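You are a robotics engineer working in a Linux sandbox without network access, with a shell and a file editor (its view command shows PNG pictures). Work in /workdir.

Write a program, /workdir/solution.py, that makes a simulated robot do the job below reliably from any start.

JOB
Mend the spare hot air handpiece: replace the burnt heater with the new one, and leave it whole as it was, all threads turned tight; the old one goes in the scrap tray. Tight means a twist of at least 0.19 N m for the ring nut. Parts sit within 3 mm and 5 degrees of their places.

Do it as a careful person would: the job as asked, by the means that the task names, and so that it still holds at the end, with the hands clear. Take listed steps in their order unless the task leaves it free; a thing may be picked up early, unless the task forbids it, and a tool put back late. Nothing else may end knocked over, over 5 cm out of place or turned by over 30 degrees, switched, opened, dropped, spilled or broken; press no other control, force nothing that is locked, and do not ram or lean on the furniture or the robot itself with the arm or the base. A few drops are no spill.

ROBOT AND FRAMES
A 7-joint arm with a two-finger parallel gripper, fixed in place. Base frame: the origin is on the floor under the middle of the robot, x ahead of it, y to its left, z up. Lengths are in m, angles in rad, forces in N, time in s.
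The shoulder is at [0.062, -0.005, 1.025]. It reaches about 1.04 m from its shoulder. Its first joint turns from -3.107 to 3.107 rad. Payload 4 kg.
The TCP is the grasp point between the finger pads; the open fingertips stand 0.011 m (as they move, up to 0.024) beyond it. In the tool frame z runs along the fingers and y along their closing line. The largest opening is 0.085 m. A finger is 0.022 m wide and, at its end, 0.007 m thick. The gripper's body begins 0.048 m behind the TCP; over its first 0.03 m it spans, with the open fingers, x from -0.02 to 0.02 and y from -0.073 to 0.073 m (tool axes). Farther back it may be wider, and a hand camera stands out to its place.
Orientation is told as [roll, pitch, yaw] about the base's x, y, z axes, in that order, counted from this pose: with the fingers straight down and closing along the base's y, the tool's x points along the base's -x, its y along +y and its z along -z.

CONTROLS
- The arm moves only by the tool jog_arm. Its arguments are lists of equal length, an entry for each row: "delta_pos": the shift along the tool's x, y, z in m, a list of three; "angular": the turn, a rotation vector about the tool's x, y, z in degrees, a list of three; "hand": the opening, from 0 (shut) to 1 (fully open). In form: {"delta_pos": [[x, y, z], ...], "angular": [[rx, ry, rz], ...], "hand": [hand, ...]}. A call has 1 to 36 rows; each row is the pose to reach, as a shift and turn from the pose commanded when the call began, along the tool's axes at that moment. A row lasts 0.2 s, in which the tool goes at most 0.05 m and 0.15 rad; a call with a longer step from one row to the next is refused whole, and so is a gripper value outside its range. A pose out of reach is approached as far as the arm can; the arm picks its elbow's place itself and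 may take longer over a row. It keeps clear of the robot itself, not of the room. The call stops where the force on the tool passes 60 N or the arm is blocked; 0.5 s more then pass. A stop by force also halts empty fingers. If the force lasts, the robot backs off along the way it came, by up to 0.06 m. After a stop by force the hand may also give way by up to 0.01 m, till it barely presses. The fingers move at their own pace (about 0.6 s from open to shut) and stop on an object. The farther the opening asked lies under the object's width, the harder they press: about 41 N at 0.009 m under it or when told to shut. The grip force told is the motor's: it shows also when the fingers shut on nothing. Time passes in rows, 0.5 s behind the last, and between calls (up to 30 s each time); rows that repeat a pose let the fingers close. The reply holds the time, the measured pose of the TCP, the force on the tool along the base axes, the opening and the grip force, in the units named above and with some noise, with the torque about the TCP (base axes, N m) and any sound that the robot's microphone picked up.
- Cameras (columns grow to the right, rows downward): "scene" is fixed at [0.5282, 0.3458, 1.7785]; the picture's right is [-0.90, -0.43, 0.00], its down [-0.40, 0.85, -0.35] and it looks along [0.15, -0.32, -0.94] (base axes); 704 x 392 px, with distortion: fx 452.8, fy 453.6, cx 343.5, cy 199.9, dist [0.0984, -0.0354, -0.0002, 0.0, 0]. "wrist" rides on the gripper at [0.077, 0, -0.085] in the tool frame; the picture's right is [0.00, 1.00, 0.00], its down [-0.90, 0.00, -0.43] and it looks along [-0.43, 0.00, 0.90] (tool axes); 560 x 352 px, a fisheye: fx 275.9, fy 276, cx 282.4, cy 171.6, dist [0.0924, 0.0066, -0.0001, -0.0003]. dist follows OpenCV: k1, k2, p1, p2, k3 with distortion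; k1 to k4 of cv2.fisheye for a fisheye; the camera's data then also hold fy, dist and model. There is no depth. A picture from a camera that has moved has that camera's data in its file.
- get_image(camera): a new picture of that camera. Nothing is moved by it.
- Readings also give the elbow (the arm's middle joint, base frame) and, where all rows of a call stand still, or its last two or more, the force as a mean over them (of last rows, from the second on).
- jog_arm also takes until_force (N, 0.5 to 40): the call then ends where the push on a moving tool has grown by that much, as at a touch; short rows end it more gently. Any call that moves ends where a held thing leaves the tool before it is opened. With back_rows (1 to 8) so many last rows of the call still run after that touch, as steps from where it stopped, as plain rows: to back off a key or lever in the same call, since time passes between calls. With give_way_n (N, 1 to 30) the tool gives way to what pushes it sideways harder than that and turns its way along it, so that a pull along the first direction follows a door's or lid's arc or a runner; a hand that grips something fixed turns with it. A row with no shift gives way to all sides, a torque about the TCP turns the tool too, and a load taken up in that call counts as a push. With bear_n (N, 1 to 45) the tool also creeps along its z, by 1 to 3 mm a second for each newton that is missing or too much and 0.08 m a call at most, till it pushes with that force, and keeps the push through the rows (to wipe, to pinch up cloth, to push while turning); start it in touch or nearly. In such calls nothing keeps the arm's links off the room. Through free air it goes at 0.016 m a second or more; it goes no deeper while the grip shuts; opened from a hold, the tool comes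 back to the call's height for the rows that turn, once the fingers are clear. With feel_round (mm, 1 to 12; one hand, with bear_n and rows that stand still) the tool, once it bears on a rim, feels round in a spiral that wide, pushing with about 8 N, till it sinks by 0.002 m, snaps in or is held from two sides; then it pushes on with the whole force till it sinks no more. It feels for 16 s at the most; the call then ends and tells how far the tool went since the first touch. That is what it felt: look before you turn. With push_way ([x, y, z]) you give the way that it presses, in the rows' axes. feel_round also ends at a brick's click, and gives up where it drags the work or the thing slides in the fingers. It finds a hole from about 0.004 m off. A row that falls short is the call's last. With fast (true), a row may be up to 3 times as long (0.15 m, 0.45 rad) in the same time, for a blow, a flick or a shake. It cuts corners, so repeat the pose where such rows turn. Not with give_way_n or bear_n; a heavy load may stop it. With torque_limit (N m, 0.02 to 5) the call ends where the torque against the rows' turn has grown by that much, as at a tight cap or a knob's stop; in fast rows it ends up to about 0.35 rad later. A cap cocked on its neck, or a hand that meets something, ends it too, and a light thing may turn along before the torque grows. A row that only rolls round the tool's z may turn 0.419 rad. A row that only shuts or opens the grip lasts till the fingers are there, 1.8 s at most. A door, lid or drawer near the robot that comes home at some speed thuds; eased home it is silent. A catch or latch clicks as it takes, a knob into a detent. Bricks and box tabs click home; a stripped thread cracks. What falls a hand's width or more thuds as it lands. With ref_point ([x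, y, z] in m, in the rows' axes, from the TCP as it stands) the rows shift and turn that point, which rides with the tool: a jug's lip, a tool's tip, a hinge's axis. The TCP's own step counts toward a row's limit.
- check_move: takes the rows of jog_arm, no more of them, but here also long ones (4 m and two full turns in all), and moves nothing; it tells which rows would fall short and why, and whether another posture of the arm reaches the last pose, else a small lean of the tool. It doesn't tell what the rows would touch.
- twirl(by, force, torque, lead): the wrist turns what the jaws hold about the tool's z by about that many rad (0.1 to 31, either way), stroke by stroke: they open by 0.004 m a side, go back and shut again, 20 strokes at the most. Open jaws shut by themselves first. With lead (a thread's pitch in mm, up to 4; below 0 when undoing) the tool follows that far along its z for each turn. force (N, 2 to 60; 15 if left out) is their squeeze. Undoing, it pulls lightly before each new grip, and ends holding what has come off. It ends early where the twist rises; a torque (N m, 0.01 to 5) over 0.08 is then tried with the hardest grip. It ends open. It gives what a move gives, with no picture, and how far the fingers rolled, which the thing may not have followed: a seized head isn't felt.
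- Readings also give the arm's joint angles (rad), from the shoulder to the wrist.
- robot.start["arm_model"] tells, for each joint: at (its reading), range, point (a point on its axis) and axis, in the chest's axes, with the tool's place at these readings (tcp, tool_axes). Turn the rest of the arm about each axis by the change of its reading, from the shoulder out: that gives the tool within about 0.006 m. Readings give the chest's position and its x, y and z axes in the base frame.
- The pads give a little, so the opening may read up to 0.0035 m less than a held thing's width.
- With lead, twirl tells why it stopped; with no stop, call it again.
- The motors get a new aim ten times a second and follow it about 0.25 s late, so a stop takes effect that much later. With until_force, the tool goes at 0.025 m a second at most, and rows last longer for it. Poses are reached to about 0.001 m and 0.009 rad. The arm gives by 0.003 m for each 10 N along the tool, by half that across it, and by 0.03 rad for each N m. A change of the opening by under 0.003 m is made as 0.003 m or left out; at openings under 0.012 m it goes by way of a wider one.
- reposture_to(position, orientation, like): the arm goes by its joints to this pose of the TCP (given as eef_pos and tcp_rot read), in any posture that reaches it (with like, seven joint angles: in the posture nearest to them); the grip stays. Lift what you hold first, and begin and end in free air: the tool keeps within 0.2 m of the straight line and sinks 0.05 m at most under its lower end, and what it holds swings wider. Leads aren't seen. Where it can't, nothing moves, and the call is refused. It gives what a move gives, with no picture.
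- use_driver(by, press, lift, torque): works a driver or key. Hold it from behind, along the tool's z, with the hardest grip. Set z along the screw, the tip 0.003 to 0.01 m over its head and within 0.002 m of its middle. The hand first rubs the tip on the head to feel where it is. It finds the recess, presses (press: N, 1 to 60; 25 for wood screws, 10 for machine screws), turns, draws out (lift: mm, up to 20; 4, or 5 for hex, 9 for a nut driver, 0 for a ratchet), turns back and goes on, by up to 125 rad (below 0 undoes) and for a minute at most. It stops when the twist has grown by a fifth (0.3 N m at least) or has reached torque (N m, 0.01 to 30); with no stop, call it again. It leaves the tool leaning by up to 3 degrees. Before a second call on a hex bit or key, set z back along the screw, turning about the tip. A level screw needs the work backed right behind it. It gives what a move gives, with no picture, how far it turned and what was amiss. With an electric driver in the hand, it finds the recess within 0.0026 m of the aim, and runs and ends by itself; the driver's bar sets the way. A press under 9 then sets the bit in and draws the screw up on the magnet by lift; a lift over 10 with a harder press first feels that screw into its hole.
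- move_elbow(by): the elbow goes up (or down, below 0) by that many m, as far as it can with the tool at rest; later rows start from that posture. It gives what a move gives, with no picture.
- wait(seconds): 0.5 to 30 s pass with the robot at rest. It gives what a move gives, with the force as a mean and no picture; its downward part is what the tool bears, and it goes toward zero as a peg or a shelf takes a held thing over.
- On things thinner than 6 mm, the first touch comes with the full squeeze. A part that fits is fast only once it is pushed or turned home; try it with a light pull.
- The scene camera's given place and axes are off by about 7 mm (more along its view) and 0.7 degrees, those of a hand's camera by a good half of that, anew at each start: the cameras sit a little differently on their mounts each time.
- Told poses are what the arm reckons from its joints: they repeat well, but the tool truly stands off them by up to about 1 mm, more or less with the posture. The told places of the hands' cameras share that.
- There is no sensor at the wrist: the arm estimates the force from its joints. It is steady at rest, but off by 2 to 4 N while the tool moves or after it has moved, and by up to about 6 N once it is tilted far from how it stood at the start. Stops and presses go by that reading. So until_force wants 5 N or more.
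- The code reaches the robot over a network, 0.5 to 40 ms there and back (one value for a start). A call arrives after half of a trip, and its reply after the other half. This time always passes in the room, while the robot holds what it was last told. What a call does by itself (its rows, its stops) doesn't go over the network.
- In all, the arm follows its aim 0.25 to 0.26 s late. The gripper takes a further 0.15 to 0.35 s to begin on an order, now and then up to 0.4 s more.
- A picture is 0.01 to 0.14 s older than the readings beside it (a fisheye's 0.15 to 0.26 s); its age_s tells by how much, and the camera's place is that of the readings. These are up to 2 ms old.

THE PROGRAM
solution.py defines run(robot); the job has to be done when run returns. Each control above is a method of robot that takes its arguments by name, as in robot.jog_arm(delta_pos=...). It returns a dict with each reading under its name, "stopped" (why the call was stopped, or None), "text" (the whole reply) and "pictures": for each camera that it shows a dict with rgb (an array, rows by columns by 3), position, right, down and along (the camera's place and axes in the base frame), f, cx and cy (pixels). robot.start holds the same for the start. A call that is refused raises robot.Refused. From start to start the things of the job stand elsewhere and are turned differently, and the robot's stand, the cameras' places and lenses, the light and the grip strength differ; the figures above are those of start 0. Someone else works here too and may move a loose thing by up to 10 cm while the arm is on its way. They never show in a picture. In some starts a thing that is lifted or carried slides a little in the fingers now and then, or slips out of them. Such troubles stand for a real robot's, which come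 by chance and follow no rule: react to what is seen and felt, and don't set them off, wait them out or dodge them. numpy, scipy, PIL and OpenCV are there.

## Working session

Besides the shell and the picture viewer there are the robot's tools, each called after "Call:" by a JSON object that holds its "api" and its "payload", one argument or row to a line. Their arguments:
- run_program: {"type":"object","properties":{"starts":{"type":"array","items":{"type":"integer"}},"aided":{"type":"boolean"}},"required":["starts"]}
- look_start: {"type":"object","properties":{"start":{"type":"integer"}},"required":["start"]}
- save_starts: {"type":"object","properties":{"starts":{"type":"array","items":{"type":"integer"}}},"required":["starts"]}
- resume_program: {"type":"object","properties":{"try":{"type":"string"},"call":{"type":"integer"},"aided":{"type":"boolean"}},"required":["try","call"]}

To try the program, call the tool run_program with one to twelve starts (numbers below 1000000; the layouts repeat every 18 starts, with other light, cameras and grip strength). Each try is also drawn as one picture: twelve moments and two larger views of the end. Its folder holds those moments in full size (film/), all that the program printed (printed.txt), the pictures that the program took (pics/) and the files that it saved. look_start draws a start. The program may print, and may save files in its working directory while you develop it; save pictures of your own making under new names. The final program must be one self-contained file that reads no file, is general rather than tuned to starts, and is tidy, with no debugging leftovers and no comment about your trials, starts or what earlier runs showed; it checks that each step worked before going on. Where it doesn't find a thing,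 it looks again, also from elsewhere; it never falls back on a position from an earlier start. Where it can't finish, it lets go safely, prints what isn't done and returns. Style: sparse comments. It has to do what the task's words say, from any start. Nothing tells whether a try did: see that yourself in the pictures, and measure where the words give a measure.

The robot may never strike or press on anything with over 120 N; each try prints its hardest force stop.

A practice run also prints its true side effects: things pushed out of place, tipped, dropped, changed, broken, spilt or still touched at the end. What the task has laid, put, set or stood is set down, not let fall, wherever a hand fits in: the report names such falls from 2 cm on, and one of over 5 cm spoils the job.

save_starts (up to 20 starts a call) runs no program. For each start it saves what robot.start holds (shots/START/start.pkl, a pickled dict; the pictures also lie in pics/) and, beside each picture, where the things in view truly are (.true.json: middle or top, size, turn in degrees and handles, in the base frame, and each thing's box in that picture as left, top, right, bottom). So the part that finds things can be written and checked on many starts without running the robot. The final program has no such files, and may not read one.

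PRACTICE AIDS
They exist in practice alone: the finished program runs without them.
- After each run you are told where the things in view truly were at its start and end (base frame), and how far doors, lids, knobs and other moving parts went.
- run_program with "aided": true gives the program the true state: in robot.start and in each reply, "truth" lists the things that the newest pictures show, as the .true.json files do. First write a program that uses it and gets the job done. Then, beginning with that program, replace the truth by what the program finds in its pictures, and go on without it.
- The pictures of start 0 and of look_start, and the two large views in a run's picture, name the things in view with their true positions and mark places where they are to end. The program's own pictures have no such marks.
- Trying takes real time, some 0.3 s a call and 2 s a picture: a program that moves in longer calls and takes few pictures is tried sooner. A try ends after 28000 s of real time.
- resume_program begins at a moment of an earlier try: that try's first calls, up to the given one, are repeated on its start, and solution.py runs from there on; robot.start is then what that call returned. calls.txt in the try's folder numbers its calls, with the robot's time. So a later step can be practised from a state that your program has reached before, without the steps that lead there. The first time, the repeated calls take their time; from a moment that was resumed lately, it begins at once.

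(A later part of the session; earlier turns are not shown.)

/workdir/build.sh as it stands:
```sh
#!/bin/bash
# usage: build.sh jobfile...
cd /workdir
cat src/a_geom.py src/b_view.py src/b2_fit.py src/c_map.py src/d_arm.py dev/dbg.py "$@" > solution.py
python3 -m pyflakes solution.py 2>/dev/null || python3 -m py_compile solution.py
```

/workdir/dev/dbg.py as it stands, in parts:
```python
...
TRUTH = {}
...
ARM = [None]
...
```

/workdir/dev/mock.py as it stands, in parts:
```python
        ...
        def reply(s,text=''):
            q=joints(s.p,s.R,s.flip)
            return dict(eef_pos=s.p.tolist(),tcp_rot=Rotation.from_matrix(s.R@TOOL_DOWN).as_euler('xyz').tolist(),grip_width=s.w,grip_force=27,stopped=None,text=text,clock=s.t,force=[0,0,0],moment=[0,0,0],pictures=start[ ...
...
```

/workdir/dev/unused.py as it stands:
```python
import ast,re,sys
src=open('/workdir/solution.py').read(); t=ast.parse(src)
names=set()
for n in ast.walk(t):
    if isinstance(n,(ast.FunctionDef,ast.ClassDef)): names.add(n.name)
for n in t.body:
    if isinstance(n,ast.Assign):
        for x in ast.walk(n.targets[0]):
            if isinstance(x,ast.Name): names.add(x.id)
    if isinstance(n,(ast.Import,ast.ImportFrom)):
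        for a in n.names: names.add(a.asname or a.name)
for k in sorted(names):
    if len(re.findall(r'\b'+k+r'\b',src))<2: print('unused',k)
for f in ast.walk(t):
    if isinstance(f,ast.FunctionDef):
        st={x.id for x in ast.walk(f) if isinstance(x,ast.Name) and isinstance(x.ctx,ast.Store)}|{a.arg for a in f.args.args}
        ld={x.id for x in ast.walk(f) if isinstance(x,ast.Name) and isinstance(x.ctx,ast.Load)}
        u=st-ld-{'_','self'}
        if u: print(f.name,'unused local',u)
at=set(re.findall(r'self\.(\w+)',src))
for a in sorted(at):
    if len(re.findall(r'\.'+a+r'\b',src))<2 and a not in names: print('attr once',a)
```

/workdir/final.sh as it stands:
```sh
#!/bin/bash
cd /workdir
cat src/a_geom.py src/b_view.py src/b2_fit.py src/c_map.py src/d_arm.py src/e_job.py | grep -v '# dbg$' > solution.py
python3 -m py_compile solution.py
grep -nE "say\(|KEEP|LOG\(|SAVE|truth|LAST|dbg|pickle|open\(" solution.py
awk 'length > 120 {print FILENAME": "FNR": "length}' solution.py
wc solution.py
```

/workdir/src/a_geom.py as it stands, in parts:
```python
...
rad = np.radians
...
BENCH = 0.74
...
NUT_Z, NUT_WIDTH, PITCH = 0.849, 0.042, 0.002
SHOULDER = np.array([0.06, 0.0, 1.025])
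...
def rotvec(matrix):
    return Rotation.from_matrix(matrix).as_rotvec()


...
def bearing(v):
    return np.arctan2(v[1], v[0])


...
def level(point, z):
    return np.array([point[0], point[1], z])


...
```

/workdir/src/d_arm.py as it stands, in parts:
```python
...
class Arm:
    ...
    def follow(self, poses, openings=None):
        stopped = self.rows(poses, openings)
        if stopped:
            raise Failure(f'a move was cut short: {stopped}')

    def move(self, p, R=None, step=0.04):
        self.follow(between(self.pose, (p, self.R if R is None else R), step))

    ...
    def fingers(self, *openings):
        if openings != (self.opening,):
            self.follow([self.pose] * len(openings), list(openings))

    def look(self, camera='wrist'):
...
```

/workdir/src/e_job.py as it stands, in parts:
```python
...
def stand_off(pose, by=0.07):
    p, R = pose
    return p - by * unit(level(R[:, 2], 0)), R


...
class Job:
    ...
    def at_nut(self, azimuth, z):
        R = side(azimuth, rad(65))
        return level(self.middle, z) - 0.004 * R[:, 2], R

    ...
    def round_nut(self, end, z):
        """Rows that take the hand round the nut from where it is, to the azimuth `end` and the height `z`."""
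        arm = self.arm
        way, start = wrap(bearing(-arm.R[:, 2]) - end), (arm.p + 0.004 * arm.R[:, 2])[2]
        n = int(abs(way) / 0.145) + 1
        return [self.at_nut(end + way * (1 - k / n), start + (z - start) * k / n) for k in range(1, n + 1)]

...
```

```bash
cd /workdir && ./final.sh && python3 dev/unused.py && cp solution.py tmp/solution_040.py
```

```text
 1499  8458 69517 solution.py
unused run
```

Call:
{"api": "run_program", "payload": {
  "starts": [304],
  "aided": false
}}

```text
start 304: the program ran to its end; ended at 627 s after 365 calls; force stops 0; side effects: none; picture: runs/040_start304/film.png
truly, at the start (base frame, m): steel barrel middle [0.665, -0.022, 0.896], turned -135.0 degrees; heat guard middle [0.665, -0.022, 0.879], turned -135.0 degrees; new heater middle [0.783, 0.209, 0.749], turned 30.0 degrees; ring nut middle [0.665, -0.022, 0.849], turned -135.0 degrees; air nozzle middle [0.665, -0.022, 0.953], turned -135.0 degrees; scrap top [0.644, 0.209, 0.744], turned -134.0 degrees
truly, at the end (base frame, m): steel barrel middle [0.665, -0.021, 0.896], turned -134.0 degrees; heat guard middle [0.665, -0.022, 0.879], turned -91.0 degrees; ring nut middle [0.665, -0.022, 0.849], turned -91.0 degrees; air nozzle middle [0.665, -0.021, 0.953], turned -134.0 degrees; burnt heater middle [0.642, 0.205, 0.754], turned 139.0 degrees; scrap top [0.644, 0.208, 0.744], turned -134.0 degrees; scrap tray middle [0.644, 0.208, 0.755], turned -134.0 degrees; heater stand middle [0.821, 0.106, 0.748], turned -135.0 degrees; leaflet middle [0.858, -0.154, 0.873], turned -147.0 degrees
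truly, parts that move: brown carton right wall turns from 90 (shut) to 0 (open) degrees: 2 at the start, 2 to 2 on the way, 2 at the end; brown carton right bottom flap turns from 90 (shut) to 0 (open) degrees: -0 at the start, -0 to -0 on the way, -0 at the end; brown carton right top flap turns from 90 (shut) to 0 (open) degrees: -0 at the start, -0 to -0 on the way, -0 at the end; brown carton back bottom flap turns from 90 (shut) to 0 (open) degrees: 0 at the start, 0 to 0 on the way, 0 at the end; brown carton back wall turns from 90 (shut) to 0 (open) degrees: 178 at the start, 178 to 178 on the way, 178 at the end; brown carton back top flap turns from 90 (shut) to 0 (open) degrees: 0 at the start, 0 to 0 on the way, 0 at the end
Done: the heater is replaced, and the ring nut holds a twist of about 0.55 N m.
```

View /workdir/runs/040_start304/film.png

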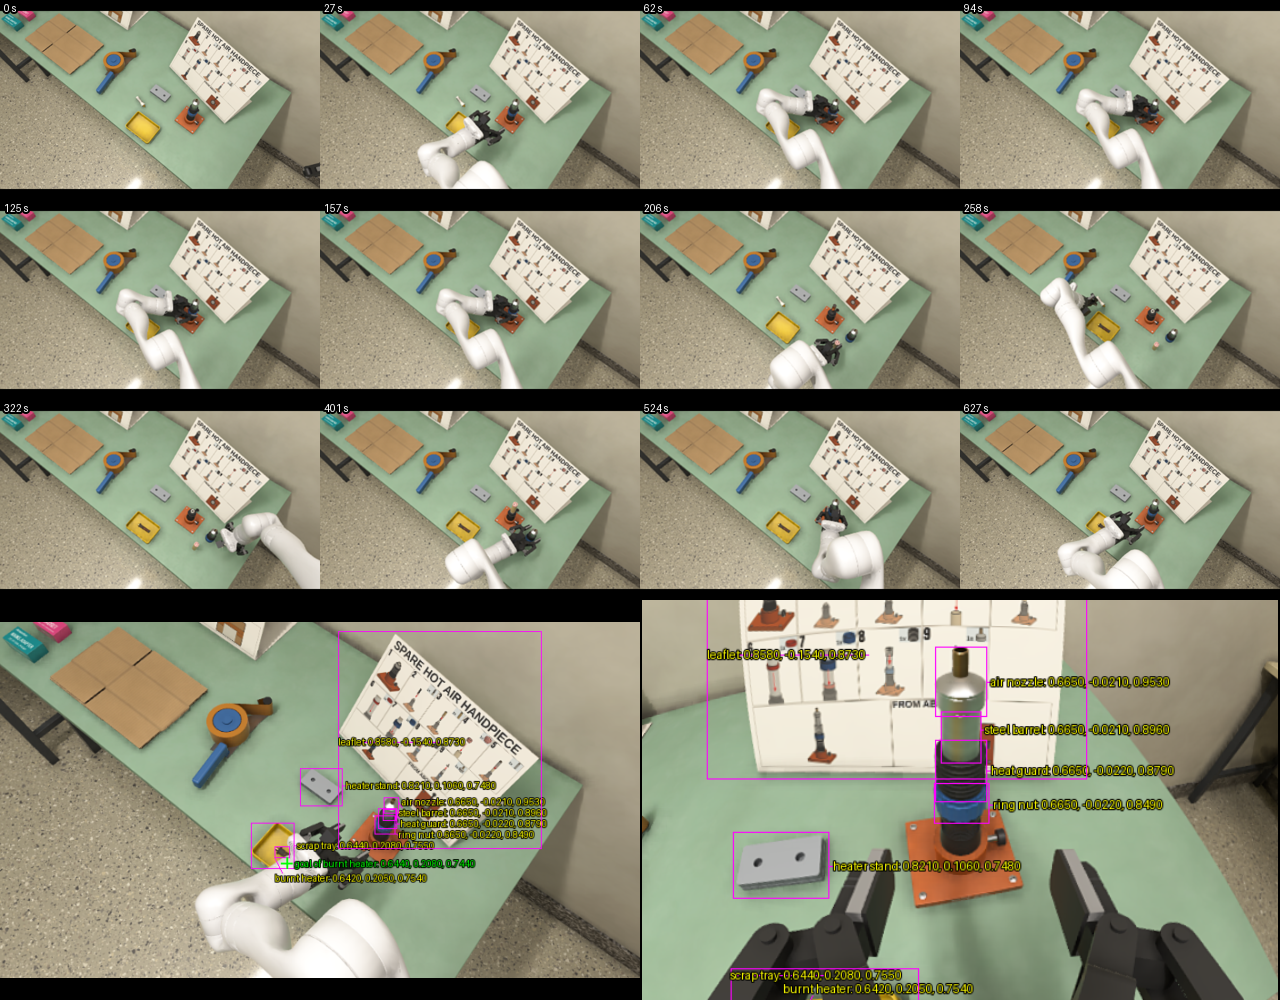

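Call:
{"api": "run_program", "payload": {
  "starts": [414,415,416,417,418,419,420,421,422,423,424,425],
  "aided": false
}}

```text
start 414: the program ran to its end; ended at 610 s after 347 calls; force stops 0; side effects: none; picture: runs/041_start414/film.png
truly, at the start (base frame, m): steel barrel middle [0.701, -0.057, 0.896], turned -135.0 degrees; heat guard middle [0.701, -0.057, 0.879], turned -135.0 degrees; new heater middle [0.831, 0.002, 0.749], turned -107.0 degrees; ring nut middle [0.701, -0.057, 0.849], turned -135.0 degrees; air nozzle middle [0.701, -0.057, 0.953], turned -135.0 degrees; scrap top [0.754, 0.154, 0.744], turned -113.0 degrees
truly, at the end (base frame, m): steel barrel middle [0.7, -0.057, 0.896], turned -135.0 degrees; heat guard middle [0.701, -0.057, 0.879], turned -136.0 degrees; ring nut middle [0.701, -0.057, 0.849], turned -136.0 degrees; air nozzle middle [0.7, -0.057, 0.953], turned -135.0 degrees; burnt heater middle [0.755, 0.152, 0.754], turned 147.0 degrees; scrap top [0.754, 0.153, 0.744], turned -113.0 degrees; scrap tray middle [0.754, 0.153, 0.755], turned -113.0 degrees; heater stand middle [0.856, 0.07, 0.748], turned -135.0 degrees; leaflet middle [0.817, -0.267, 0.873], turned -144.0 degrees
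Done: the heater is replaced, and the ring nut holds a twist of about 0.66 N m.

start 415: the program ran to its end; ended at 546 s after 298 calls; force stops 0; side effects: none; picture: runs/041_start415/film.png
truly, at the start (base frame, m): steel barrel middle [0.595, -0.093, 0.896], turned -135.0 degrees; heat guard middle [0.595, -0.093, 0.879], turned -135.0 degrees; new heater middle [0.673, -0.174, 0.749], turned 5.0 degrees; ring nut middle [0.595, -0.093, 0.849], turned -135.0 degrees; air nozzle middle [0.595, -0.093, 0.953], turned -135.0 degrees; scrap top [0.629, 0.098, 0.744], turned -128.0 degrees
truly, at the end (base frame, m): steel barrel middle [0.595, -0.093, 0.896], turned -134.0 degrees; heat guard middle [0.595, -0.093, 0.879], turned -104.0 degrees; ring nut middle [0.595, -0.093, 0.849], turned -104.0 degrees; air nozzle middle [0.595, -0.093, 0.953], turned -134.0 degrees; burnt heater middle [0.627, 0.096, 0.753], turned 143.0 degrees; scrap tray middle [0.629, 0.098, 0.755], turned -128.0 degrees; heater stand middle [0.75, 0.035, 0.748], turned -135.0 degrees; leaflet middle [0.755, -0.358, 0.873], turned -139.0 degrees
Done: the heater is replaced, and the ring nut holds a twist of about 0.30 N m.

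start 416: the program ran to its end; ended at 583 s after 328 calls; force stops 0; side effects: none; picture: runs/041_start416/film.png
truly, at the start (base frame, m): steel barrel middle [0.63, -0.057, 0.896], turned -135.0 degrees; heat guard middle [0.63, -0.057, 0.879], turned -135.0 degrees; new heater middle [0.667, 0.019, 0.749], turned 49.0 degrees; ring nut middle [0.63, -0.057, 0.849], turned -135.0 degrees; air nozzle middle [0.63, -0.057, 0.953], turned -135.0 degrees; scrap top [0.659, 0.164, 0.744], turned -118.0 degrees
truly, at the end (base frame, m): steel barrel middle [0.63, -0.058, 0.896], turned -135.0 degrees; heat guard middle [0.63, -0.057, 0.879], turned -89.0 degrees; ring nut middle [0.63, -0.057, 0.849], turned -89.0 degrees; air nozzle middle [0.63, -0.058, 0.953], turned -135.0 degrees; burnt heater middle [0.659, 0.164, 0.754], turned 150.0 degrees; scrap top [0.66, 0.165, 0.744], turned -118.0 degrees; scrap tray middle [0.66, 0.165, 0.755], turned -118.0 degrees; heater stand middle [0.786, 0.07, 0.748], turned -135.0 degrees; leaflet middle [0.816, -0.202, 0.873], turned -126.0 degrees
Done: the heater is replaced, and the ring nut holds a twist of about 0.76 N m.

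start 417: the program ran to its end; ended at 561 s after 314 calls; force stops 0; side effects: none; picture: runs/041_start417/film.png
truly, at the start (base frame, m): steel barrel middle [0.63, -0.057, 0.896], turned -135.0 degrees; heat guard middle [0.63, -0.057, 0.879], turned -135.0 degrees; new heater middle [0.648, 0.07, 0.749], turned 102.0 degrees; ring nut middle [0.63, -0.057, 0.849], turned -135.0 degrees; air nozzle middle [0.63, -0.057, 0.953], turned -135.0 degrees; scrap top [0.732, 0.189, 0.744], turned -155.0 degrees
truly, at the end (base frame, m): steel barrel middle [0.63, -0.057, 0.896], turned -132.0 degrees; heat guard middle [0.63, -0.057, 0.879], turned -103.0 degrees; ring nut middle [0.63, -0.057, 0.849], turned -103.0 degrees; air nozzle middle [0.63, -0.057, 0.953], turned -132.0 degrees; burnt heater middle [0.736, 0.19, 0.753], turned 136.0 degrees; scrap top [0.733, 0.189, 0.744], turned -155.0 degrees; scrap tray middle [0.733, 0.189, 0.755], turned -155.0 degrees; heater stand middle [0.786, 0.07, 0.748], turned -135.0 degrees; leaflet middle [0.849, -0.232, 0.873], turned -129.0 degrees
Done: the heater is replaced, and the ring nut holds a twist of about 0.34 N m.

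start 418: the program ran to its end; ended at 538 s after 296 calls; force stops 0; side effects: none; picture: runs/041_start418/film.png
truly, at the start (base frame, m): steel barrel middle [0.605, -0.086, 0.896], turned -180.0 degrees; heat guard middle [0.605, -0.086, 0.879], turned 180.0 degrees; new heater middle [0.521, -0.024, 0.749], turned 153.0 degrees; ring nut middle [0.605, -0.086, 0.849], turned 180.0 degrees; air nozzle middle [0.605, -0.086, 0.953], turned -180.0 degrees; scrap top [0.718, 0.066, 0.744], turned 157.0 degrees
truly, at the end (base frame, m): steel barrel middle [0.605, -0.085, 0.896], turned -179.0 degrees; heat guard middle [0.605, -0.086, 0.879], turned -148.0 degrees; ring nut middle [0.605, -0.086, 0.849], turned -148.0 degrees; air nozzle middle [0.605, -0.085, 0.953], turned -179.0 degrees; burnt heater middle [0.709, 0.062, 0.754], turned 67.0 degrees; scrap top [0.718, 0.066, 0.744], turned 157.0 degrees; scrap tray middle [0.718, 0.066, 0.755], turned 157.0 degrees; heater stand middle [0.805, -0.106, 0.748], turned -180.0 degrees; leaflet middle [0.7, -0.33, 0.873], turned -165.0 degrees
Done: the heater is replaced, and the ring nut holds a twist of about 0.39 N m.

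start 419: the program ran to its end; ended at 552 s after 297 calls; force stops 0; side effects: none; picture: runs/041_start419/film.png
truly, at the start (base frame, m): steel barrel middle [0.665, 0.049, 0.896], turned -135.0 degrees; heat guard middle [0.665, 0.049, 0.879], turned -135.0 degrees; new heater middle [0.798, 0.07, 0.749], turned 57.0 degrees; ring nut middle [0.665, 0.049, 0.849], turned -135.0 degrees; air nozzle middle [0.665, 0.049, 0.953], turned -135.0 degrees; scrap top [0.711, 0.221, 0.744], turned -140.0 degrees
truly, at the end (base frame, m): steel barrel middle [0.665, 0.049, 0.896], turned -128.0 degrees; heat guard middle [0.665, 0.049, 0.879], turned -99.0 degrees; ring nut middle [0.665, 0.049, 0.849], turned -99.0 degrees; air nozzle middle [0.665, 0.049, 0.953], turned -128.0 degrees; burnt heater middle [0.706, 0.227, 0.754], turned 120.0 degrees; scrap top [0.711, 0.222, 0.744], turned -140.0 degrees; scrap tray middle [0.711, 0.222, 0.755], turned -140.0 degrees; heater stand middle [0.821, 0.176, 0.748], turned -135.0 degrees; leaflet middle [0.896, -0.082, 0.873], turned -140.0 degrees
Done: the heater is replaced, and the ring nut holds a twist of about 0.36 N m.

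start 420: the program ran to its end; ended at 561 s after 312 calls; force stops 0; side effects: none; picture: runs/041_start420/film.png
truly, at the start (base frame, m): steel barrel middle [0.63, -0.057, 0.896], turned -135.0 degrees; heat guard middle [0.63, -0.057, 0.879], turned -135.0 degrees; new heater middle [0.498, -0.03, 0.749], turned 93.0 degrees; ring nut middle [0.63, -0.057, 0.849], turned -135.0 degrees; air nozzle middle [0.63, -0.057, 0.953], turned -135.0 degrees; scrap top [0.659, 0.149, 0.744], turned -122.0 degrees
truly, at the end (base frame, m): steel barrel middle [0.63, -0.057, 0.896], turned -136.0 degrees; heat guard middle [0.63, -0.057, 0.879], turned -75.0 degrees; ring nut middle [0.63, -0.057, 0.849], turned -75.0 degrees; air nozzle middle [0.63, -0.057, 0.953], turned -136.0 degrees; burnt heater middle [0.661, 0.143, 0.754], turned 148.0 degrees; scrap top [0.659, 0.149, 0.744], turned -122.0 degrees; scrap tray middle [0.659, 0.149, 0.755], turned -122.0 degrees; heater stand middle [0.786, 0.07, 0.748], turned -135.0 degrees; leaflet middle [0.818, -0.171, 0.873], turned -149.0 degrees
Done: the heater is replaced, and the ring nut holds a twist of about 0.50 N m.

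start 421: the program ran to its end; ended at 597 s after 324 calls; force stops 0; side effects: none; picture: runs/041_start421/film.png
truly, at the start (base frame, m): steel barrel middle [0.63, -0.057, 0.896], turned -135.0 degrees; heat guard middle [0.63, -0.057, 0.879], turned -135.0 degrees; new heater middle [0.692, 0.047, 0.749], turned -129.0 degrees; ring nut middle [0.63, -0.057, 0.849], turned -135.0 degrees; air nozzle middle [0.63, -0.057, 0.953], turned -135.0 degrees; scrap top [0.631, 0.118, 0.744], turned -145.0 degrees
truly, at the end (base frame, m): steel barrel middle [0.63, -0.057, 0.896], turned -135.0 degrees; heat guard middle [0.63, -0.057, 0.879], turned -97.0 degrees; ring nut middle [0.63, -0.057, 0.849], turned -97.0 degrees; air nozzle middle [0.63, -0.057, 0.953], turned -135.0 degrees; burnt heater middle [0.637, 0.111, 0.754], turned 116.0 degrees; scrap top [0.632, 0.119, 0.744], turned -145.0 degrees; scrap tray middle [0.632, 0.119, 0.755], turned -145.0 degrees; heater stand middle [0.786, 0.07, 0.748], turned -135.0 degrees; leaflet middle [0.791, -0.261, 0.873], turned -144.0 degrees
Done: the heater is replaced, and the ring nut holds a twist of about 0.67 N m.

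start 422: the program ran to its end; ended at 596 s after 328 calls; force stops 0; side effects: none; picture: runs/041_start422/film.png
truly, at the start (base frame, m): steel barrel middle [0.63, -0.057, 0.896], turned -135.0 degrees; heat guard middle [0.63, -0.057, 0.879], turned -135.0 degrees; new heater middle [0.595, -0.125, 0.755], turned -173.0 degrees; ring nut middle [0.63, -0.057, 0.849], turned -135.0 degrees; air nozzle middle [0.63, -0.057, 0.953], turned -135.0 degrees; scrap top [0.708, 0.141, 0.744], turned -132.0 degrees
truly, at the end (base frame, m): steel barrel middle [0.63, -0.058, 0.896], turned -135.0 degrees; heat guard middle [0.63, -0.057, 0.879], turned -11.0 degrees; ring nut middle [0.63, -0.057, 0.849], turned -11.0 degrees; air nozzle middle [0.63, -0.058, 0.953], turned -135.0 degrees; burnt heater middle [0.706, 0.144, 0.754], turned 131.0 degrees; scrap top [0.708, 0.14, 0.744], turned -132.0 degrees; scrap tray middle [0.708, 0.14, 0.755], turned -132.0 degrees; heater stand middle [0.786, 0.07, 0.748], turned -135.0 degrees; leaflet middle [0.807, -0.28, 0.873], turned -147.0 degrees
Done: the heater is replaced, and the ring nut holds a twist of about 0.34 N m.

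start 423: the program ran to its end; ended at 531 s after 288 calls; force stops 0; side effects: none; picture: runs/041_start423/film.png
truly, at the start (base frame, m): steel barrel middle [0.665, -0.022, 0.896], turned -135.0 degrees; heat guard middle [0.665, -0.022, 0.879], turned -135.0 degrees; new heater middle [0.761, -0.024, 0.749], turned -150.0 degrees; ring nut middle [0.665, -0.022, 0.849], turned -135.0 degrees; air nozzle middle [0.665, -0.022, 0.953], turned -135.0 degrees; scrap top [0.687, 0.179, 0.744], turned -160.0 degrees
truly, at the end (base frame, m): steel barrel middle [0.666, -0.022, 0.896], turned -135.0 degrees; heat guard middle [0.665, -0.022, 0.879], turned -98.0 degrees; ring nut middle [0.665, -0.022, 0.849], turned -98.0 degrees; air nozzle middle [0.666, -0.022, 0.953], turned -135.0 degrees; burnt heater middle [0.689, 0.174, 0.754], turned 120.0 degrees; scrap top [0.69, 0.174, 0.744], turned -160.0 degrees; scrap tray middle [0.69, 0.174, 0.755], turned -160.0 degrees; heater stand middle [0.821, 0.106, 0.748], turned -135.0 degrees; leaflet middle [0.913, -0.132, 0.873], turned -118.0 degrees
Done: the heater is replaced, and the ring nut holds a twist of about 0.30 N m.

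start 424: the program ran to its end; ended at 610 s after 349 calls; force stops 0; side effects: none; picture: runs/041_start424/film.png
truly, at the start (base frame, m): steel barrel middle [0.63, -0.057, 0.896], turned -135.0 degrees; heat guard middle [0.63, -0.057, 0.879], turned -135.0 degrees; new heater middle [0.863, -0.02, 0.749], turned -100.0 degrees; ring nut middle [0.63, -0.057, 0.849], turned -135.0 degrees; air nozzle middle [0.63, -0.057, 0.953], turned -135.0 degrees; scrap top [0.653, 0.157, 0.744], turned -143.0 degrees
truly, at the end (base frame, m): steel barrel middle [0.63, -0.057, 0.896], turned -135.0 degrees; heat guard middle [0.63, -0.057, 0.879], turned -85.0 degrees; ring nut middle [0.63, -0.057, 0.849], turned -85.0 degrees; air nozzle middle [0.63, -0.057, 0.953], turned -135.0 degrees; burnt heater middle [0.657, 0.156, 0.754], turned 119.0 degrees; scrap top [0.654, 0.158, 0.744], turned -143.0 degrees; scrap tray middle [0.654, 0.158, 0.755], turned -143.0 degrees; heater stand middle [0.786, 0.07, 0.748], turned -135.0 degrees; leaflet middle [0.843, -0.252, 0.873], turned -134.0 degrees
Done: the heater is replaced, and the ring nut holds a twist of about 0.49 N m.

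start 425: the program ran to its end; ended at 556 s after 306 calls; force stops 0; side effects: none; picture: runs/041_start425/film.png
truly, at the start (base frame, m): steel barrel middle [0.595, -0.022, 0.896], turned -135.0 degrees; heat guard middle [0.595, -0.022, 0.879], turned -135.0 degrees; new heater middle [0.491, 0.137, 0.749], turned 52.0 degrees; ring nut middle [0.595, -0.022, 0.849], turned -135.0 degrees; air nozzle middle [0.595, -0.022, 0.953], turned -135.0 degrees; scrap top [0.652, 0.16, 0.744], turned -139.0 degrees
truly, at the end (base frame, m): steel barrel middle [0.595, -0.021, 0.896], turned -134.0 degrees; heat guard middle [0.595, -0.022, 0.879], turned -95.0 degrees; ring nut middle [0.595, -0.022, 0.849], turned -95.0 degrees; air nozzle middle [0.595, -0.021, 0.953], turned -134.0 degrees; burnt heater middle [0.655, 0.153, 0.753], turned 120.0 degrees; scrap top [0.653, 0.16, 0.744], turned -140.0 degrees; scrap tray middle [0.653, 0.16, 0.755], turned -140.0 degrees; heater stand middle [0.75, 0.106, 0.748], turned -135.0 degrees; leaflet middle [0.829, -0.149, 0.873], turned -118.0 degrees
Done: the heater is replaced, and the ring nut holds a twist of about 0.56 N m.
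```

View /workdir/runs/041_start422/film.png

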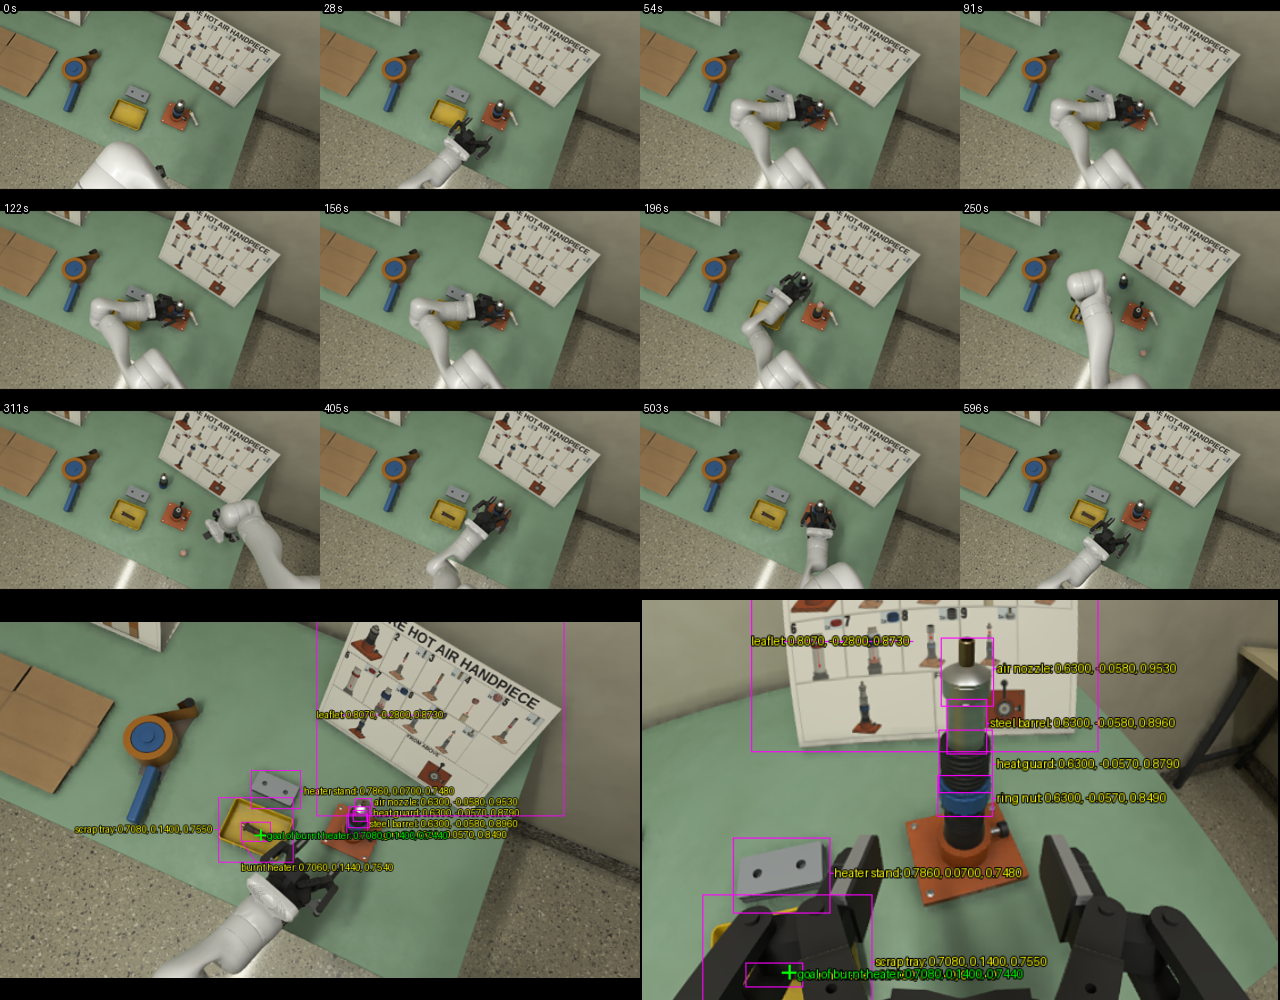

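```bash
cd /workdir && ls runs/041_start422 runs/041_start422/pics | head -60; tail -45 runs/041_start422/calls.txt | cut -c1-220; ls -t tmp | head -30; ls src/../dev -t | head
```

```text
runs/041_start422:
calls.txt
film
film.png
pics
printed.txt
solution.py

runs/041_start422/pics:
000_scene.json
000_scene.png
000_wrist.json
000_wrist.png
005_wrist.json
005_wrist.png
009_wrist.json
009_wrist.png
016_wrist.json
016_wrist.png
019_wrist.json
019_wrist.png
023_wrist.json
023_wrist.png
106_wrist.json
106_wrist.png
128_wrist.json
128_wrist.png
144_wrist.json
144_wrist.png
152_wrist.json
152_wrist.png
157_wrist.json
157_wrist.png
160_wrist.json
160_wrist.png
184_wrist.json
184_wrist.png
187_wrist.json
187_wrist.png
209_wrist.json
209_wrist.png
212_wrist.json
212_wrist.png
234_wrist.json
234_wrist.png
237_wrist.json
237_wrist.png
373_wrist.json
373_wrist.png
284 539.3 s jog_arm
285 540.2 s jog_arm
286 541.1 s jog_arm
287 542.9 s jog_arm
288 547.6 s jog_arm
289 548.6 s jog_arm
290 549.5 s jog_arm
291 550.4 s jog_arm
292 551.3 s jog_arm
293 552.7 s jog_arm
294 553.6 s jog_arm
295 554.5 s jog_arm
296 555.5 s jog_arm
297 556.4 s jog_arm
298 557.8 s jog_arm
299 559.5 s jog_arm
300 564.4 s jog_arm
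301 565.3 s jog_arm
302 566.2 s jog_arm
303 567.1 s jog_arm
304 568.0 s jog_arm
305 569.0 s jog_arm
306 569.9 s jog_arm
307 570.8 s jog_arm
308 571.7 s jog_arm
309 572.6 s jog_arm
310 573.5 s jog_arm
311 575.3 s jog_arm
312 580.0 s jog_arm
313 580.9 s jog_arm
314 581.8 s jog_arm
315 582.8 s jog_arm
316 583.7 s jog_arm
317 584.6 s jog_arm
318 585.5 s jog_arm
319 586.4 s jog_arm
320 587.3 s jog_arm
321 588.2 s jog_arm
322 589.1 s jog_arm
323 591.0 s jog_arm
324 591.7 s jog_arm
325 593.0 s jog_arm
326 594.5 s jog_arm
327 595.6 s wait
328 595.6 s get_image
solution_040.py
edit.py
m.png
m1.png
expo.txt
solution_039.py
replies.txt
solution_035.py
src_034
a.txt
b.txt
m2.png
x
a.png
c2.png
c1.png
c0.png
views.txt
m0.png
gain.py
gain3.py
gain2.py
expo.py
sl1.py
x6.py
unused.py
tray3.py
tray2.py
mock.py
```

```bash
cd /workdir && cat dev/dbg.py; ls runs | grep -E "^03[67]"; cat runs/036*/printed.txt | head -40; tail -40 $(ls -d runs/037* | head -1)/solution.py
```

```text
import pickle, inspect
np.set_printoptions(precision=4, suppress=True, linewidth=200)
TRUTH = {}
LAST = {}
NPIC = [0]
NCALL = [0]
ARM = [None]
def out(*a):
    with open('log.txt', 'a') as f: print(*a, file=f)
def LOG(arm):
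    ARM[0] = arm
    r = arm.reply
    NCALL[0] += 1
    with open('replies.txt', 'a') as f:
        print(NCALL[0], r['clock'], '>'.join(x.function for x in inspect.stack(0)[2:8][::-1] if x.function not in ('rows', 'follow', 'run', 'do', '<module>')), np.array(r['eef_pos']) * 1000, 'cmd', (arm.p * 1000).round(1), 'F', r['force'], 'M', r['moment'], r['grip_width'], r['grip_force'], 'q', r['joint angles'], 'stopped' if r['stopped'] else '', file=f)
    q = np.array(r['joint angles']); c = joints(arm.pos, arm.rot, arm.flip)
    if c is not None and np.abs(q - c).max() > LAST.get('dq', 0.25) + 0.1:
        LAST['dq'] = np.abs(q - c).max(); out('   posture', r['clock'], q, c)
    for x in r['text'].split('\n'):
        k = x.split(':')[0]
        if k not in ('clock', 'eef_pos', 'tcp_rot', 'force', 'moment', 'grip_width', 'grip_force', 'joint angles', 'elbow', 'chest position', 'chest axes', 'mean force') and not x.startswith('joints allow') and 'as much as was asked' not in x and 'by the amount asked' not in x and x.strip():
            out('   !!', r['clock'], x[:200], r['eef_pos'], r['grip_width'])
def SAVE(arm, reply, picture):
    TRUTH.clear(); TRUTH.update({t['name']: t for t in reply.get('truth') or []})
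    NPIC[0] += 1; NCALL[0] += 1
    name = inspect.stack()[2].function
    h = arm.hold
    pickle.dump({'pic': picture, 'pos': arm.pos, 'rot': arm.rot, 'truth': dict(TRUTH), 'mount': arm.mount, 'width': arm.width, 'clock': arm.reply['clock'], 'hold': h and (h.part.name, h.foot, h.axis)}, open(f'{NPIC[0]:02d}_{name}.pkl', 'wb'))
    mine = {'barrel': ('steel barrel', 'heat guard', 'ring nut', 'air nozzle'), 'sleeve': ('mica sleeve', 'air guide'), 'heater': ('new heater', 'burnt heater')}
    for n, t in TRUTH.items():
        if 'centre' not in t: continue
        c = np.array(t['centre'])
        if h and n in mine[h.part.name] and np.linalg.norm(c - arm.pos) < 0.09 and (n != 'new heater' or 'burnt heater' not in TRUTH or np.linalg.norm(c - arm.pos) < np.linalg.norm(TRUTH['burnt heater']['centre'] - arm.pos)):
            if n in ('steel barrel', 'mica sleeve', 'new heater', 'burnt heater'):
                e = arm.rot.T @ (c - arm.pos) - h.foot - h.axis * {'barrel': 0.051, 'sleeve': 0.0315, 'heater': 0.034}[h.part.name]
                e = np.array([e @ h.axis, e[1], e @ np.cross(h.axis, [0, 1, 0])]) * 1000
                dt = t['tilt'] - np.degrees(np.arccos(np.clip((arm.rot @ h.axis)[2], -1, 1)))
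                say('SLID' if np.abs(e).max() > 1.8 or abs(dt) > 1.2 else 'held', name, n, e.round(1), 'tilt', round(dt, 1), arm.width)
            LAST.pop(n, None)
            continue
        if n in LAST and np.linalg.norm(c - LAST[n][0]) > 0.007 and not any(n in v for k, v in mine.items() if k == LAST.get('held')):
            say('MOVED', n, LAST[n], c, t['tilt'])
        LAST[n] = (c, NPIC[0])
    LAST['held'] = h and h.part.name
def say(*a):
    out(f'[{ARM[0].reply["clock"] if ARM[0] else 0:6.1f}|{NPIC[0]:02d}]', *[round(float(x), 4) if isinstance(x, (float, np.floating)) else x for x in a])
def truth(*names):
    return '; '.join(f"{n} {t['centre']} {t['tilt']}" for n, t in TRUTH.items() if 'centre' in t and any(k in n for k in names) and n not in ('leaflet', 'heater stand', 'blue tape gun'))

def KEEP(job, name):
    d = {k: v for k, v in job.__dict__.items() if k in ('middle', 'angle', 'work', 'arc', 'undone', 'nut_top', 'tray')}; d['views'] = [v.__dict__ if k == 2 else None for k, v in enumerate(job.views)]
    h = job.arm.hold
    if name != 'nut' or 1: pickle.dump(dict(job=d, heater=job.heater and tuple(job.heater), parked={k.name: v for k, v in job.parked.items()}, bare=job.bench.bare, corner=job.bench.grid.corner, posts=job.bench.posts,
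                     arm={k: getattr(job.arm, k) for k in ('p', 'R', 'opening', 'heater_fast', 'mount')}, hold=h and dict(h.__dict__, part=h.part.name), call=NCALL[0]), open(f'state_{name}.pk', 'wb'))
    say('KEEP', name, 'call', NCALL[0])
def RESTORE(robot, path):
    s = pickle.load(open(path, 'rb')); job = Job(robot); parts = {p.name: p for p in (BARREL, SLEEVE, HEATER)}
    job.__dict__.update(s['job']); job.arm.__dict__.update(s['arm']); job.heater = s['heater'] and Lying(*s['heater'])
    if 'views' in s['job']:
        v = View.__new__(View); v.__dict__.update(job.views[2]); job.views = [v] * 3
    job.parked = {parts[k]: v for k, v in s['parked'].items()}
    job.bench = Bench(job.middle); job.bench.grid.xy += s['corner'] - job.bench.grid.corner; job.bench.grid.corner = s['corner']
    job.bench.bare, job.bench.posts = s['bare'], s['posts']; job.bench.update()
    if s['hold']:
        job.arm.hold = Hold.__new__(Hold); job.arm.hold.__dict__.update(s['hold'], part=parts[s['hold']['part']])
    NCALL[0] = s['call']
    return job
036_start200
037_start203
             ('take it apart', job.open_up),
             ('put the burnt heater in the scrap tray', job.scrap_old_heater),
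             ('fit the new heater', job.fit_new_heater),
             ('put the handpiece together and tighten the ring nut', job.reassemble)]
    try:
        while steps:
            steps[0][1]()
            steps.pop(0)
        print(f'Done: the heater is replaced, and the ring nut holds a twist of about {job.twist:.2f} N m.')
    except Exception as failure:
        print(f'Stopped: {failure}. Not done: {"; ".join(name for name, _ in steps)}.')
        import traceback; say('FAIL', traceback.format_exc()); job.arm.look(); job.arm.look('scene')  # dbg
        try:
            job.give_up()
        except Exception as failure:
            print(f'The hand could not be taken clear: {failure}.')

def run(robot):
    job = Job(robot); arm = job.arm
    ARM[0] = arm
    az0 = bearing(-arm.rot[:, 2])
    c = arm.pos + 0.004 * arm.rot[:, 2]
    job.middle = level(c, BENCH); z = NUT_Z - 0.0005
    say('start', arm.pos, np.degrees(az0), arm.width, arm.reply['grip_force'], c)
    arm.opening = 0.056
    arm.follow([arm.pose] * 2)
    def sweep(tag, w):
        rows = [arm.pose] + job.round_nut(az0 - rad(20), z) 
        arm.follow(rows, [0.056] * len(rows))
        rows = job.round_nut(az0, z)
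        arm.follow(rows + rows[-1:] * 2, [0.056] * (len(rows) + 1) + [w])
        M, L, G = [], [], []
        for k in range(0, 21):
            arm.follow([job.at_nut(az0 - rad(1.5 * k), z)] * 2)
            M.append(arm.reply['moment'][2]); L.append(rotvec(arm.rot @ arm.R.T)[2] / 0.03); G.append(arm.reply['grip_force'])
        arm.look()
        say(tag, w, 'width', arm.width, 'grip', np.mean(G), 'nut', TRUTH['ring nut']['yaw'], 'F', arm.reply['force'])
        out('   M', np.round(M, 2).tolist(), np.mean(M[2:]).round(2)); out('   L', np.round(L, 2).tolist(), np.mean(L[2:]).round(2))
    for w in (0.056, 0.038, 0.056, 0.035, 0.056, 0.033, 0.0, 0.056):
        sweep('sweep', w)
```

```bash
cd /workdir && cat > dev/measure_job.py <<'EOF'


def run(robot):
    job = Job(robot); arm = job.arm
    ARM[0] = arm
    arm.look()
    job.middle = level(TRUTH['ring nut']['centre'], BENCH); z = NUT_Z - 0.0005
    az0 = bearing(job.middle - SHOULDER) + rad(135)
    print('before', TRUTH['ring nut']['centre'], TRUTH['ring nut']['yaw'])
    arm.fingers(0.066)
    pose = job.at_nut(az0, z)
    arm.move(*stand_off(pose), step=0.02)
    arm.move(*pose, step=0.02)
    def sweep(w):
        rows = job.round_nut(az0, z)
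        arm.follow([arm.pose] + rows + rows[-1:] * 2, [0.056] * (len(rows) + 2) + [w])
        M, L, G = [], [], []
        for k in range(0, 11):
            arm.follow([job.at_nut(az0 - rad(3 * k), z)] * 2)
            M.append(arm.reply['moment'][2]); L.append(rotvec(arm.rot @ arm.R.T)[2] / 0.03); G.append(arm.reply['grip_force'])
        arm.look()
        print('sweep', w, 'width', arm.width, 'grip', round(np.mean(G), 1), 'nut', TRUTH['ring nut']['centre'], TRUTH['ring nut']['yaw'])
        print('   M', np.round(M, 2).tolist(), np.mean(M[2:]).round(2)); print('   L', np.round(L, 2).tolist(), np.mean(L[2:]).round(2))
    for w in (0.056, 0.038, 0.035, 0.0):
        sweep(w)
    arm.fingers(0.066)
    arm.move(*stand_off(arm.pose), step=0.02)
EOF
./build.sh src/e_job.py dev/measure_job.py
```

```text
(no output)
```

Call:
{"api": "resume_program", "payload": {
  "try": "041_start422",
  "call": 328,
  "aided": true
}}

```text
start 422: the program ran to its end; ended at 659 s after 63 calls; force stops 0; side effects: none; picture: runs/042_start422/film.png
truly, at the start (base frame, m): steel barrel middle [0.63, -0.057, 0.896], turned -135.0 degrees; heat guard middle [0.63, -0.057, 0.879], turned -135.0 degrees; new heater middle [0.595, -0.125, 0.755], turned -173.0 degrees; ring nut middle [0.63, -0.057, 0.849], turned -135.0 degrees; air nozzle middle [0.63, -0.057, 0.953], turned -135.0 degrees; scrap top [0.708, 0.141, 0.744], turned -132.0 degrees
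truly, at the end (base frame, m): steel barrel middle [0.63, -0.058, 0.896], turned -135.0 degrees; heat guard middle [0.63, -0.057, 0.879], turned -11.0 degrees; ring nut middle [0.63, -0.057, 0.849], turned -11.0 degrees; air nozzle middle [0.63, -0.058, 0.953], turned -135.0 degrees; burnt heater middle [0.706, 0.144, 0.754], turned 131.0 degrees; scrap top [0.708, 0.14, 0.744], turned -132.0 degrees; scrap tray middle [0.708, 0.14, 0.755], turned -132.0 degrees; heater stand middle [0.786, 0.07, 0.748], turned -135.0 degrees; leaflet middle [0.807, -0.28, 0.873], turned -147.0 degrees
before [0.63, -0.057, 0.849] -11.0
sweep 0.056 width 0.0565 grip 0.0 nut [0.63, -0.057, 0.849] -11.0
   M [-0.26, -0.33, -0.04, 0.0, -0.07, -0.17, -0.37, -0.32, -0.29, -0.21, -0.17] -0.18
   L [-0.06, 0.04, 0.09, 0.06, 0.05, -0.01, -0.07, 0.07, -0.05, 0.12, -0.0] 0.03
sweep 0.038 width 0.0421 grip 19.1 nut [0.63, -0.057, 0.849] -11.0
   M [0.06, -0.03, 0.27, 0.32, 0.37, 0.19, 0.17, 0.16, 0.1, -0.08, -0.13] 0.15
   L [-0.07, 0.07, 0.28, 0.45, 0.56, 0.43, 0.45, 0.47, 0.25, 0.27, 0.23] 0.38
sweep 0.035 width 0.0421 grip 28.1 nut [0.63, -0.057, 0.849] -11.0
   M [-0.32, 0.04, 0.39, 0.63, 0.26, 0.43, 0.38, 0.45, 0.45, 0.36, 0.41] 0.42
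   L [-0.11, 0.08, 0.38, 0.67, 0.7, 0.75, 0.48, 0.57, 0.36, 0.46, 0.25] 0.51
sweep 0.0 width 0.0421 grip 40.1 nut [0.63, -0.057, 0.849] -11.0
   M [0.12, 0.59, 0.78, 1.06, 1.13, 0.87, 0.85, 0.89, 1.02, 0.67, 0.53] 0.87
   L [-0.2, 0.39, 0.63, 1.04, 1.08, 0.9, 0.74, 0.75, 0.74, 0.63, 0.44] 0.77
```

```bash
cd /workdir && cat > dev/measure_job.py <<'EOF'


def run(robot):
    job = Job(robot); arm = job.arm
    ARM[0] = arm
    arm.look()
    job.middle = level(TRUTH['ring nut']['centre'], BENCH); z = NUT_Z
    az0 = bearing(job.middle - SHOULDER) + rad(115)
    print('before', TRUTH['ring nut']['centre'], TRUTH['ring nut']['yaw'])
    arm.fingers(0.066)
    pose = job.at_nut(az0, z)
    arm.move(*stand_off(pose), step=0.02)
    arm.move(*pose, step=0.02)
    def sweep(w):
        rows = job.round_nut(az0 - rad(6), z)
        arm.follow([arm.pose] + rows, [0.056] * (len(rows) + 1))
        rows = job.round_nut(az0, z)
        arm.follow(rows + rows[-1:] * 2, [0.056] * (len(rows) + 1) + [w])
        M, L, Y = [], [], []
        for k in range(0, 17):
            arm.follow([job.at_nut(az0 + rad(0.75 * k), z)] * 2)
            M.append(arm.reply['moment'][2]); L.append(rotvec(arm.rot @ arm.R.T)[2] / 0.03)
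            if w < 0.05 and k % 2 == 0:
                arm.look(); Y.append(TRUTH['ring nut']['yaw'])
        print('sweep', w, 'width', arm.width, 'grip', arm.reply['grip_force'], 'yaw', Y)
        print('   M', np.round(M, 2).tolist(), np.mean(M[2:]).round(2)); print('   L', np.round(L, 2).tolist(), np.mean(L[2:]).round(2))
    for w in (0.056, 0.0, 0.0):
        sweep(w)
    arm.fingers(0.066)
    arm.move(*stand_off(arm.pose), step=0.02)
EOF
./build.sh src/e_job.py dev/measure_job.py; head -24 runs/041_start422/calls.txt; tail -2 runs/041_start415/calls.txt
```

```text
1 8.9 s reposture_to
2 10.0 s jog_arm
3 11.1 s wait
4 11.1 s get_image
5 13.4 s jog_arm
6 14.4 s wait
7 14.4 s get_image
8 20.3 s jog_arm
9 23.5 s reposture_to
10 28.0 s jog_arm
11 29.0 s wait
12 29.0 s get_image
13 30.6 s jog_arm
14 31.6 s wait
15 31.6 s get_image
16 33.8 s jog_arm
17 34.8 s wait
18 34.8 s get_image
19 40.6 s jog_arm
20 43.4 s jog_arm
21 44.7 s jog_arm
22 46.5 s jog_arm
23 49.3 s jog_arm
24 54.0 s jog_arm
297 545.6 s wait
298 545.6 s get_image
```

Call:
{"api": "resume_program", "payload": {
  "try": "041_start422",
  "call": 328,
  "aided": true
}}

```text
start 422: the program ran to its end; ended at 679 s after 100 calls; force stops 0; side effects: none; picture: runs/043_start422/film.png
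truly, at the start (base frame, m): steel barrel middle [0.63, -0.057, 0.896], turned -135.0 degrees; heat guard middle [0.63, -0.057, 0.879], turned -135.0 degrees; new heater middle [0.595, -0.125, 0.755], turned -173.0 degrees; ring nut middle [0.63, -0.057, 0.849], turned -135.0 degrees; air nozzle middle [0.63, -0.057, 0.953], turned -135.0 degrees; scrap top [0.708, 0.141, 0.744], turned -132.0 degrees
truly, at the end (base frame, m): steel barrel middle [0.63, -0.058, 0.896], turned -135.0 degrees; heat guard middle [0.63, -0.057, 0.879], turned 13.0 degrees; ring nut middle [0.63, -0.057, 0.849], turned 13.0 degrees; air nozzle middle [0.63, -0.058, 0.953], turned -135.0 degrees; burnt heater middle [0.706, 0.144, 0.754], turned 131.0 degrees; scrap top [0.708, 0.14, 0.744], turned -132.0 degrees; scrap tray middle [0.708, 0.14, 0.755], turned -132.0 degrees; heater stand middle [0.786, 0.07, 0.748], turned -135.0 degrees; leaflet middle [0.807, -0.28, 0.873], turned -147.0 degrees
before [0.63, -0.057, 0.849] -11.0
sweep 0.056 width 0.0565 grip 0.1 yaw []
   M [0.07, 0.21, 0.23, 0.07, 0.14, -0.07, -0.13, -0.14, -0.1, -0.13, 0.06, 0.05, -0.06, 0.08, -0.02, 0.03, 0.06] 0.0
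   L [-0.1, 0.07, -0.13, -0.13, -0.1, 0.0, -0.2, -0.07, -0.04, -0.14, -0.11, 0.02, -0.15, -0.02, -0.05, -0.15, -0.12] -0.09
sweep 0.0 width 0.0428 grip 40.3 yaw [-11.0, -10.0, -9.0, -7.0, -5.0, -4.0, -3.0, -1.0, 0.0]
   M [-0.38, -0.46, -0.57, -0.58, -0.54, -0.5, -0.65, -0.57, -0.48, -0.62, -0.43, -0.65, -0.59, -0.58, -0.59, -0.5, -0.52] -0.56
   L [-0.1, -0.33, -0.53, -0.3, -0.57, -0.51, -0.38, -0.42, -0.32, -0.52, -0.39, -0.39, -0.46, -0.5, -0.34, -0.5, -0.34] -0.43
sweep 0.0 width 0.0421 grip 41.0 yaw [1.0, 2.0, 3.0, 5.0, 6.0, 8.0, 10.0, 11.0, 13.0]
   M [-0.17, -0.29, -0.32, -0.17, -0.14, -0.21, -0.24, -0.25, -0.18, -0.24, -0.23, -0.13, -0.21, -0.19, -0.21, -0.24, -0.25] -0.21
   L [-0.15, -0.25, -0.35, -0.23, -0.39, -0.26, -0.33, -0.23, -0.33, -0.44, -0.21, -0.37, -0.18, -0.28, -0.38, -0.18, -0.18] -0.29
```

Call:
{"api": "resume_program", "payload": {
  "try": "041_start422",
  "call": 12,
  "aided": true
}}

```text
start 422: the program ran to its end; ended at 113 s after 100 calls; force stops 0; side effects: none; picture: runs/044_start422/film.png
truly, at the start (base frame, m): steel barrel middle [0.63, -0.057, 0.896], turned -135.0 degrees; heat guard middle [0.63, -0.057, 0.879], turned -135.0 degrees; new heater middle [0.595, -0.125, 0.755], turned -173.0 degrees; ring nut middle [0.63, -0.057, 0.849], turned -135.0 degrees; air nozzle middle [0.63, -0.057, 0.953], turned -135.0 degrees; scrap top [0.708, 0.141, 0.744], turned -132.0 degrees
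truly, at the end (base frame, m): steel barrel middle [0.63, -0.057, 0.896], turned -135.0 degrees; heat guard middle [0.63, -0.057, 0.879], turned -111.0 degrees; new heater middle [0.595, -0.125, 0.755], turned -173.0 degrees; ring nut middle [0.63, -0.057, 0.849], turned -111.0 degrees; air nozzle middle [0.63, -0.057, 0.953], turned -135.0 degrees; scrap top [0.708, 0.141, 0.744], turned -132.0 degrees; scrap tray middle [0.708, 0.141, 0.755], turned -132.0 degrees; heater stand middle [0.786, 0.07, 0.748], turned -135.0 degrees; leaflet middle [0.807, -0.28, 0.873], turned -147.0 degrees
before [0.63, -0.057, 0.849] -135.0
sweep 0.056 width 0.0565 grip 0.0 yaw []
   M [-0.08, -0.1, -0.12, -0.13, -0.14, 0.01, 0.17, 0.05, 0.07, 0.35, 0.25, 0.15, 0.03, -0.04, -0.06, -0.03, 0.07] 0.04
   L [0.13, 0.03, 0.12, 0.06, -0.02, 0.02, 0.15, 0.01, 0.08, 0.15, -0.05, -0.02, 0.11, 0.14, 0.0, 0.17, -0.0] 0.06
sweep 0.0 width 0.0425 grip 40.8 yaw [-135.0, -134.0, -133.0, -131.0, -130.0, -128.0, -126.0, -125.0, -123.0]
   M [-0.37, -0.64, -0.54, -0.51, -0.51, -0.52, -0.5, -0.41, -0.45, -0.33, -0.43, -0.45, -0.47, -0.51, -0.56, -0.53, -0.59] -0.49
   L [0.02, -0.27, -0.31, -0.28, -0.41, -0.38, -0.32, -0.39, -0.43, -0.33, -0.2, -0.37, -0.31, -0.28, -0.25, -0.38, -0.18] -0.32
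sweep 0.0 width 0.0425 grip 40.6 yaw [-123.0, -122.0, -120.0, -119.0, -117.0, -116.0, -114.0, -113.0, -111.0]
   M [-0.45, -0.52, -0.49, -0.37, -0.37, -0.48, -0.54, -0.57, -0.57, -0.55, -0.57, -0.46, -0.58, -0.57, -0.63, -0.66, -0.57] -0.53
   L [-0.15, -0.42, -0.32, -0.16, -0.16, -0.39, -0.12, -0.2, -0.2, -0.33, -0.24, -0.34, -0.24, -0.08, -0.14, -0.16, -0.31] -0.23
```

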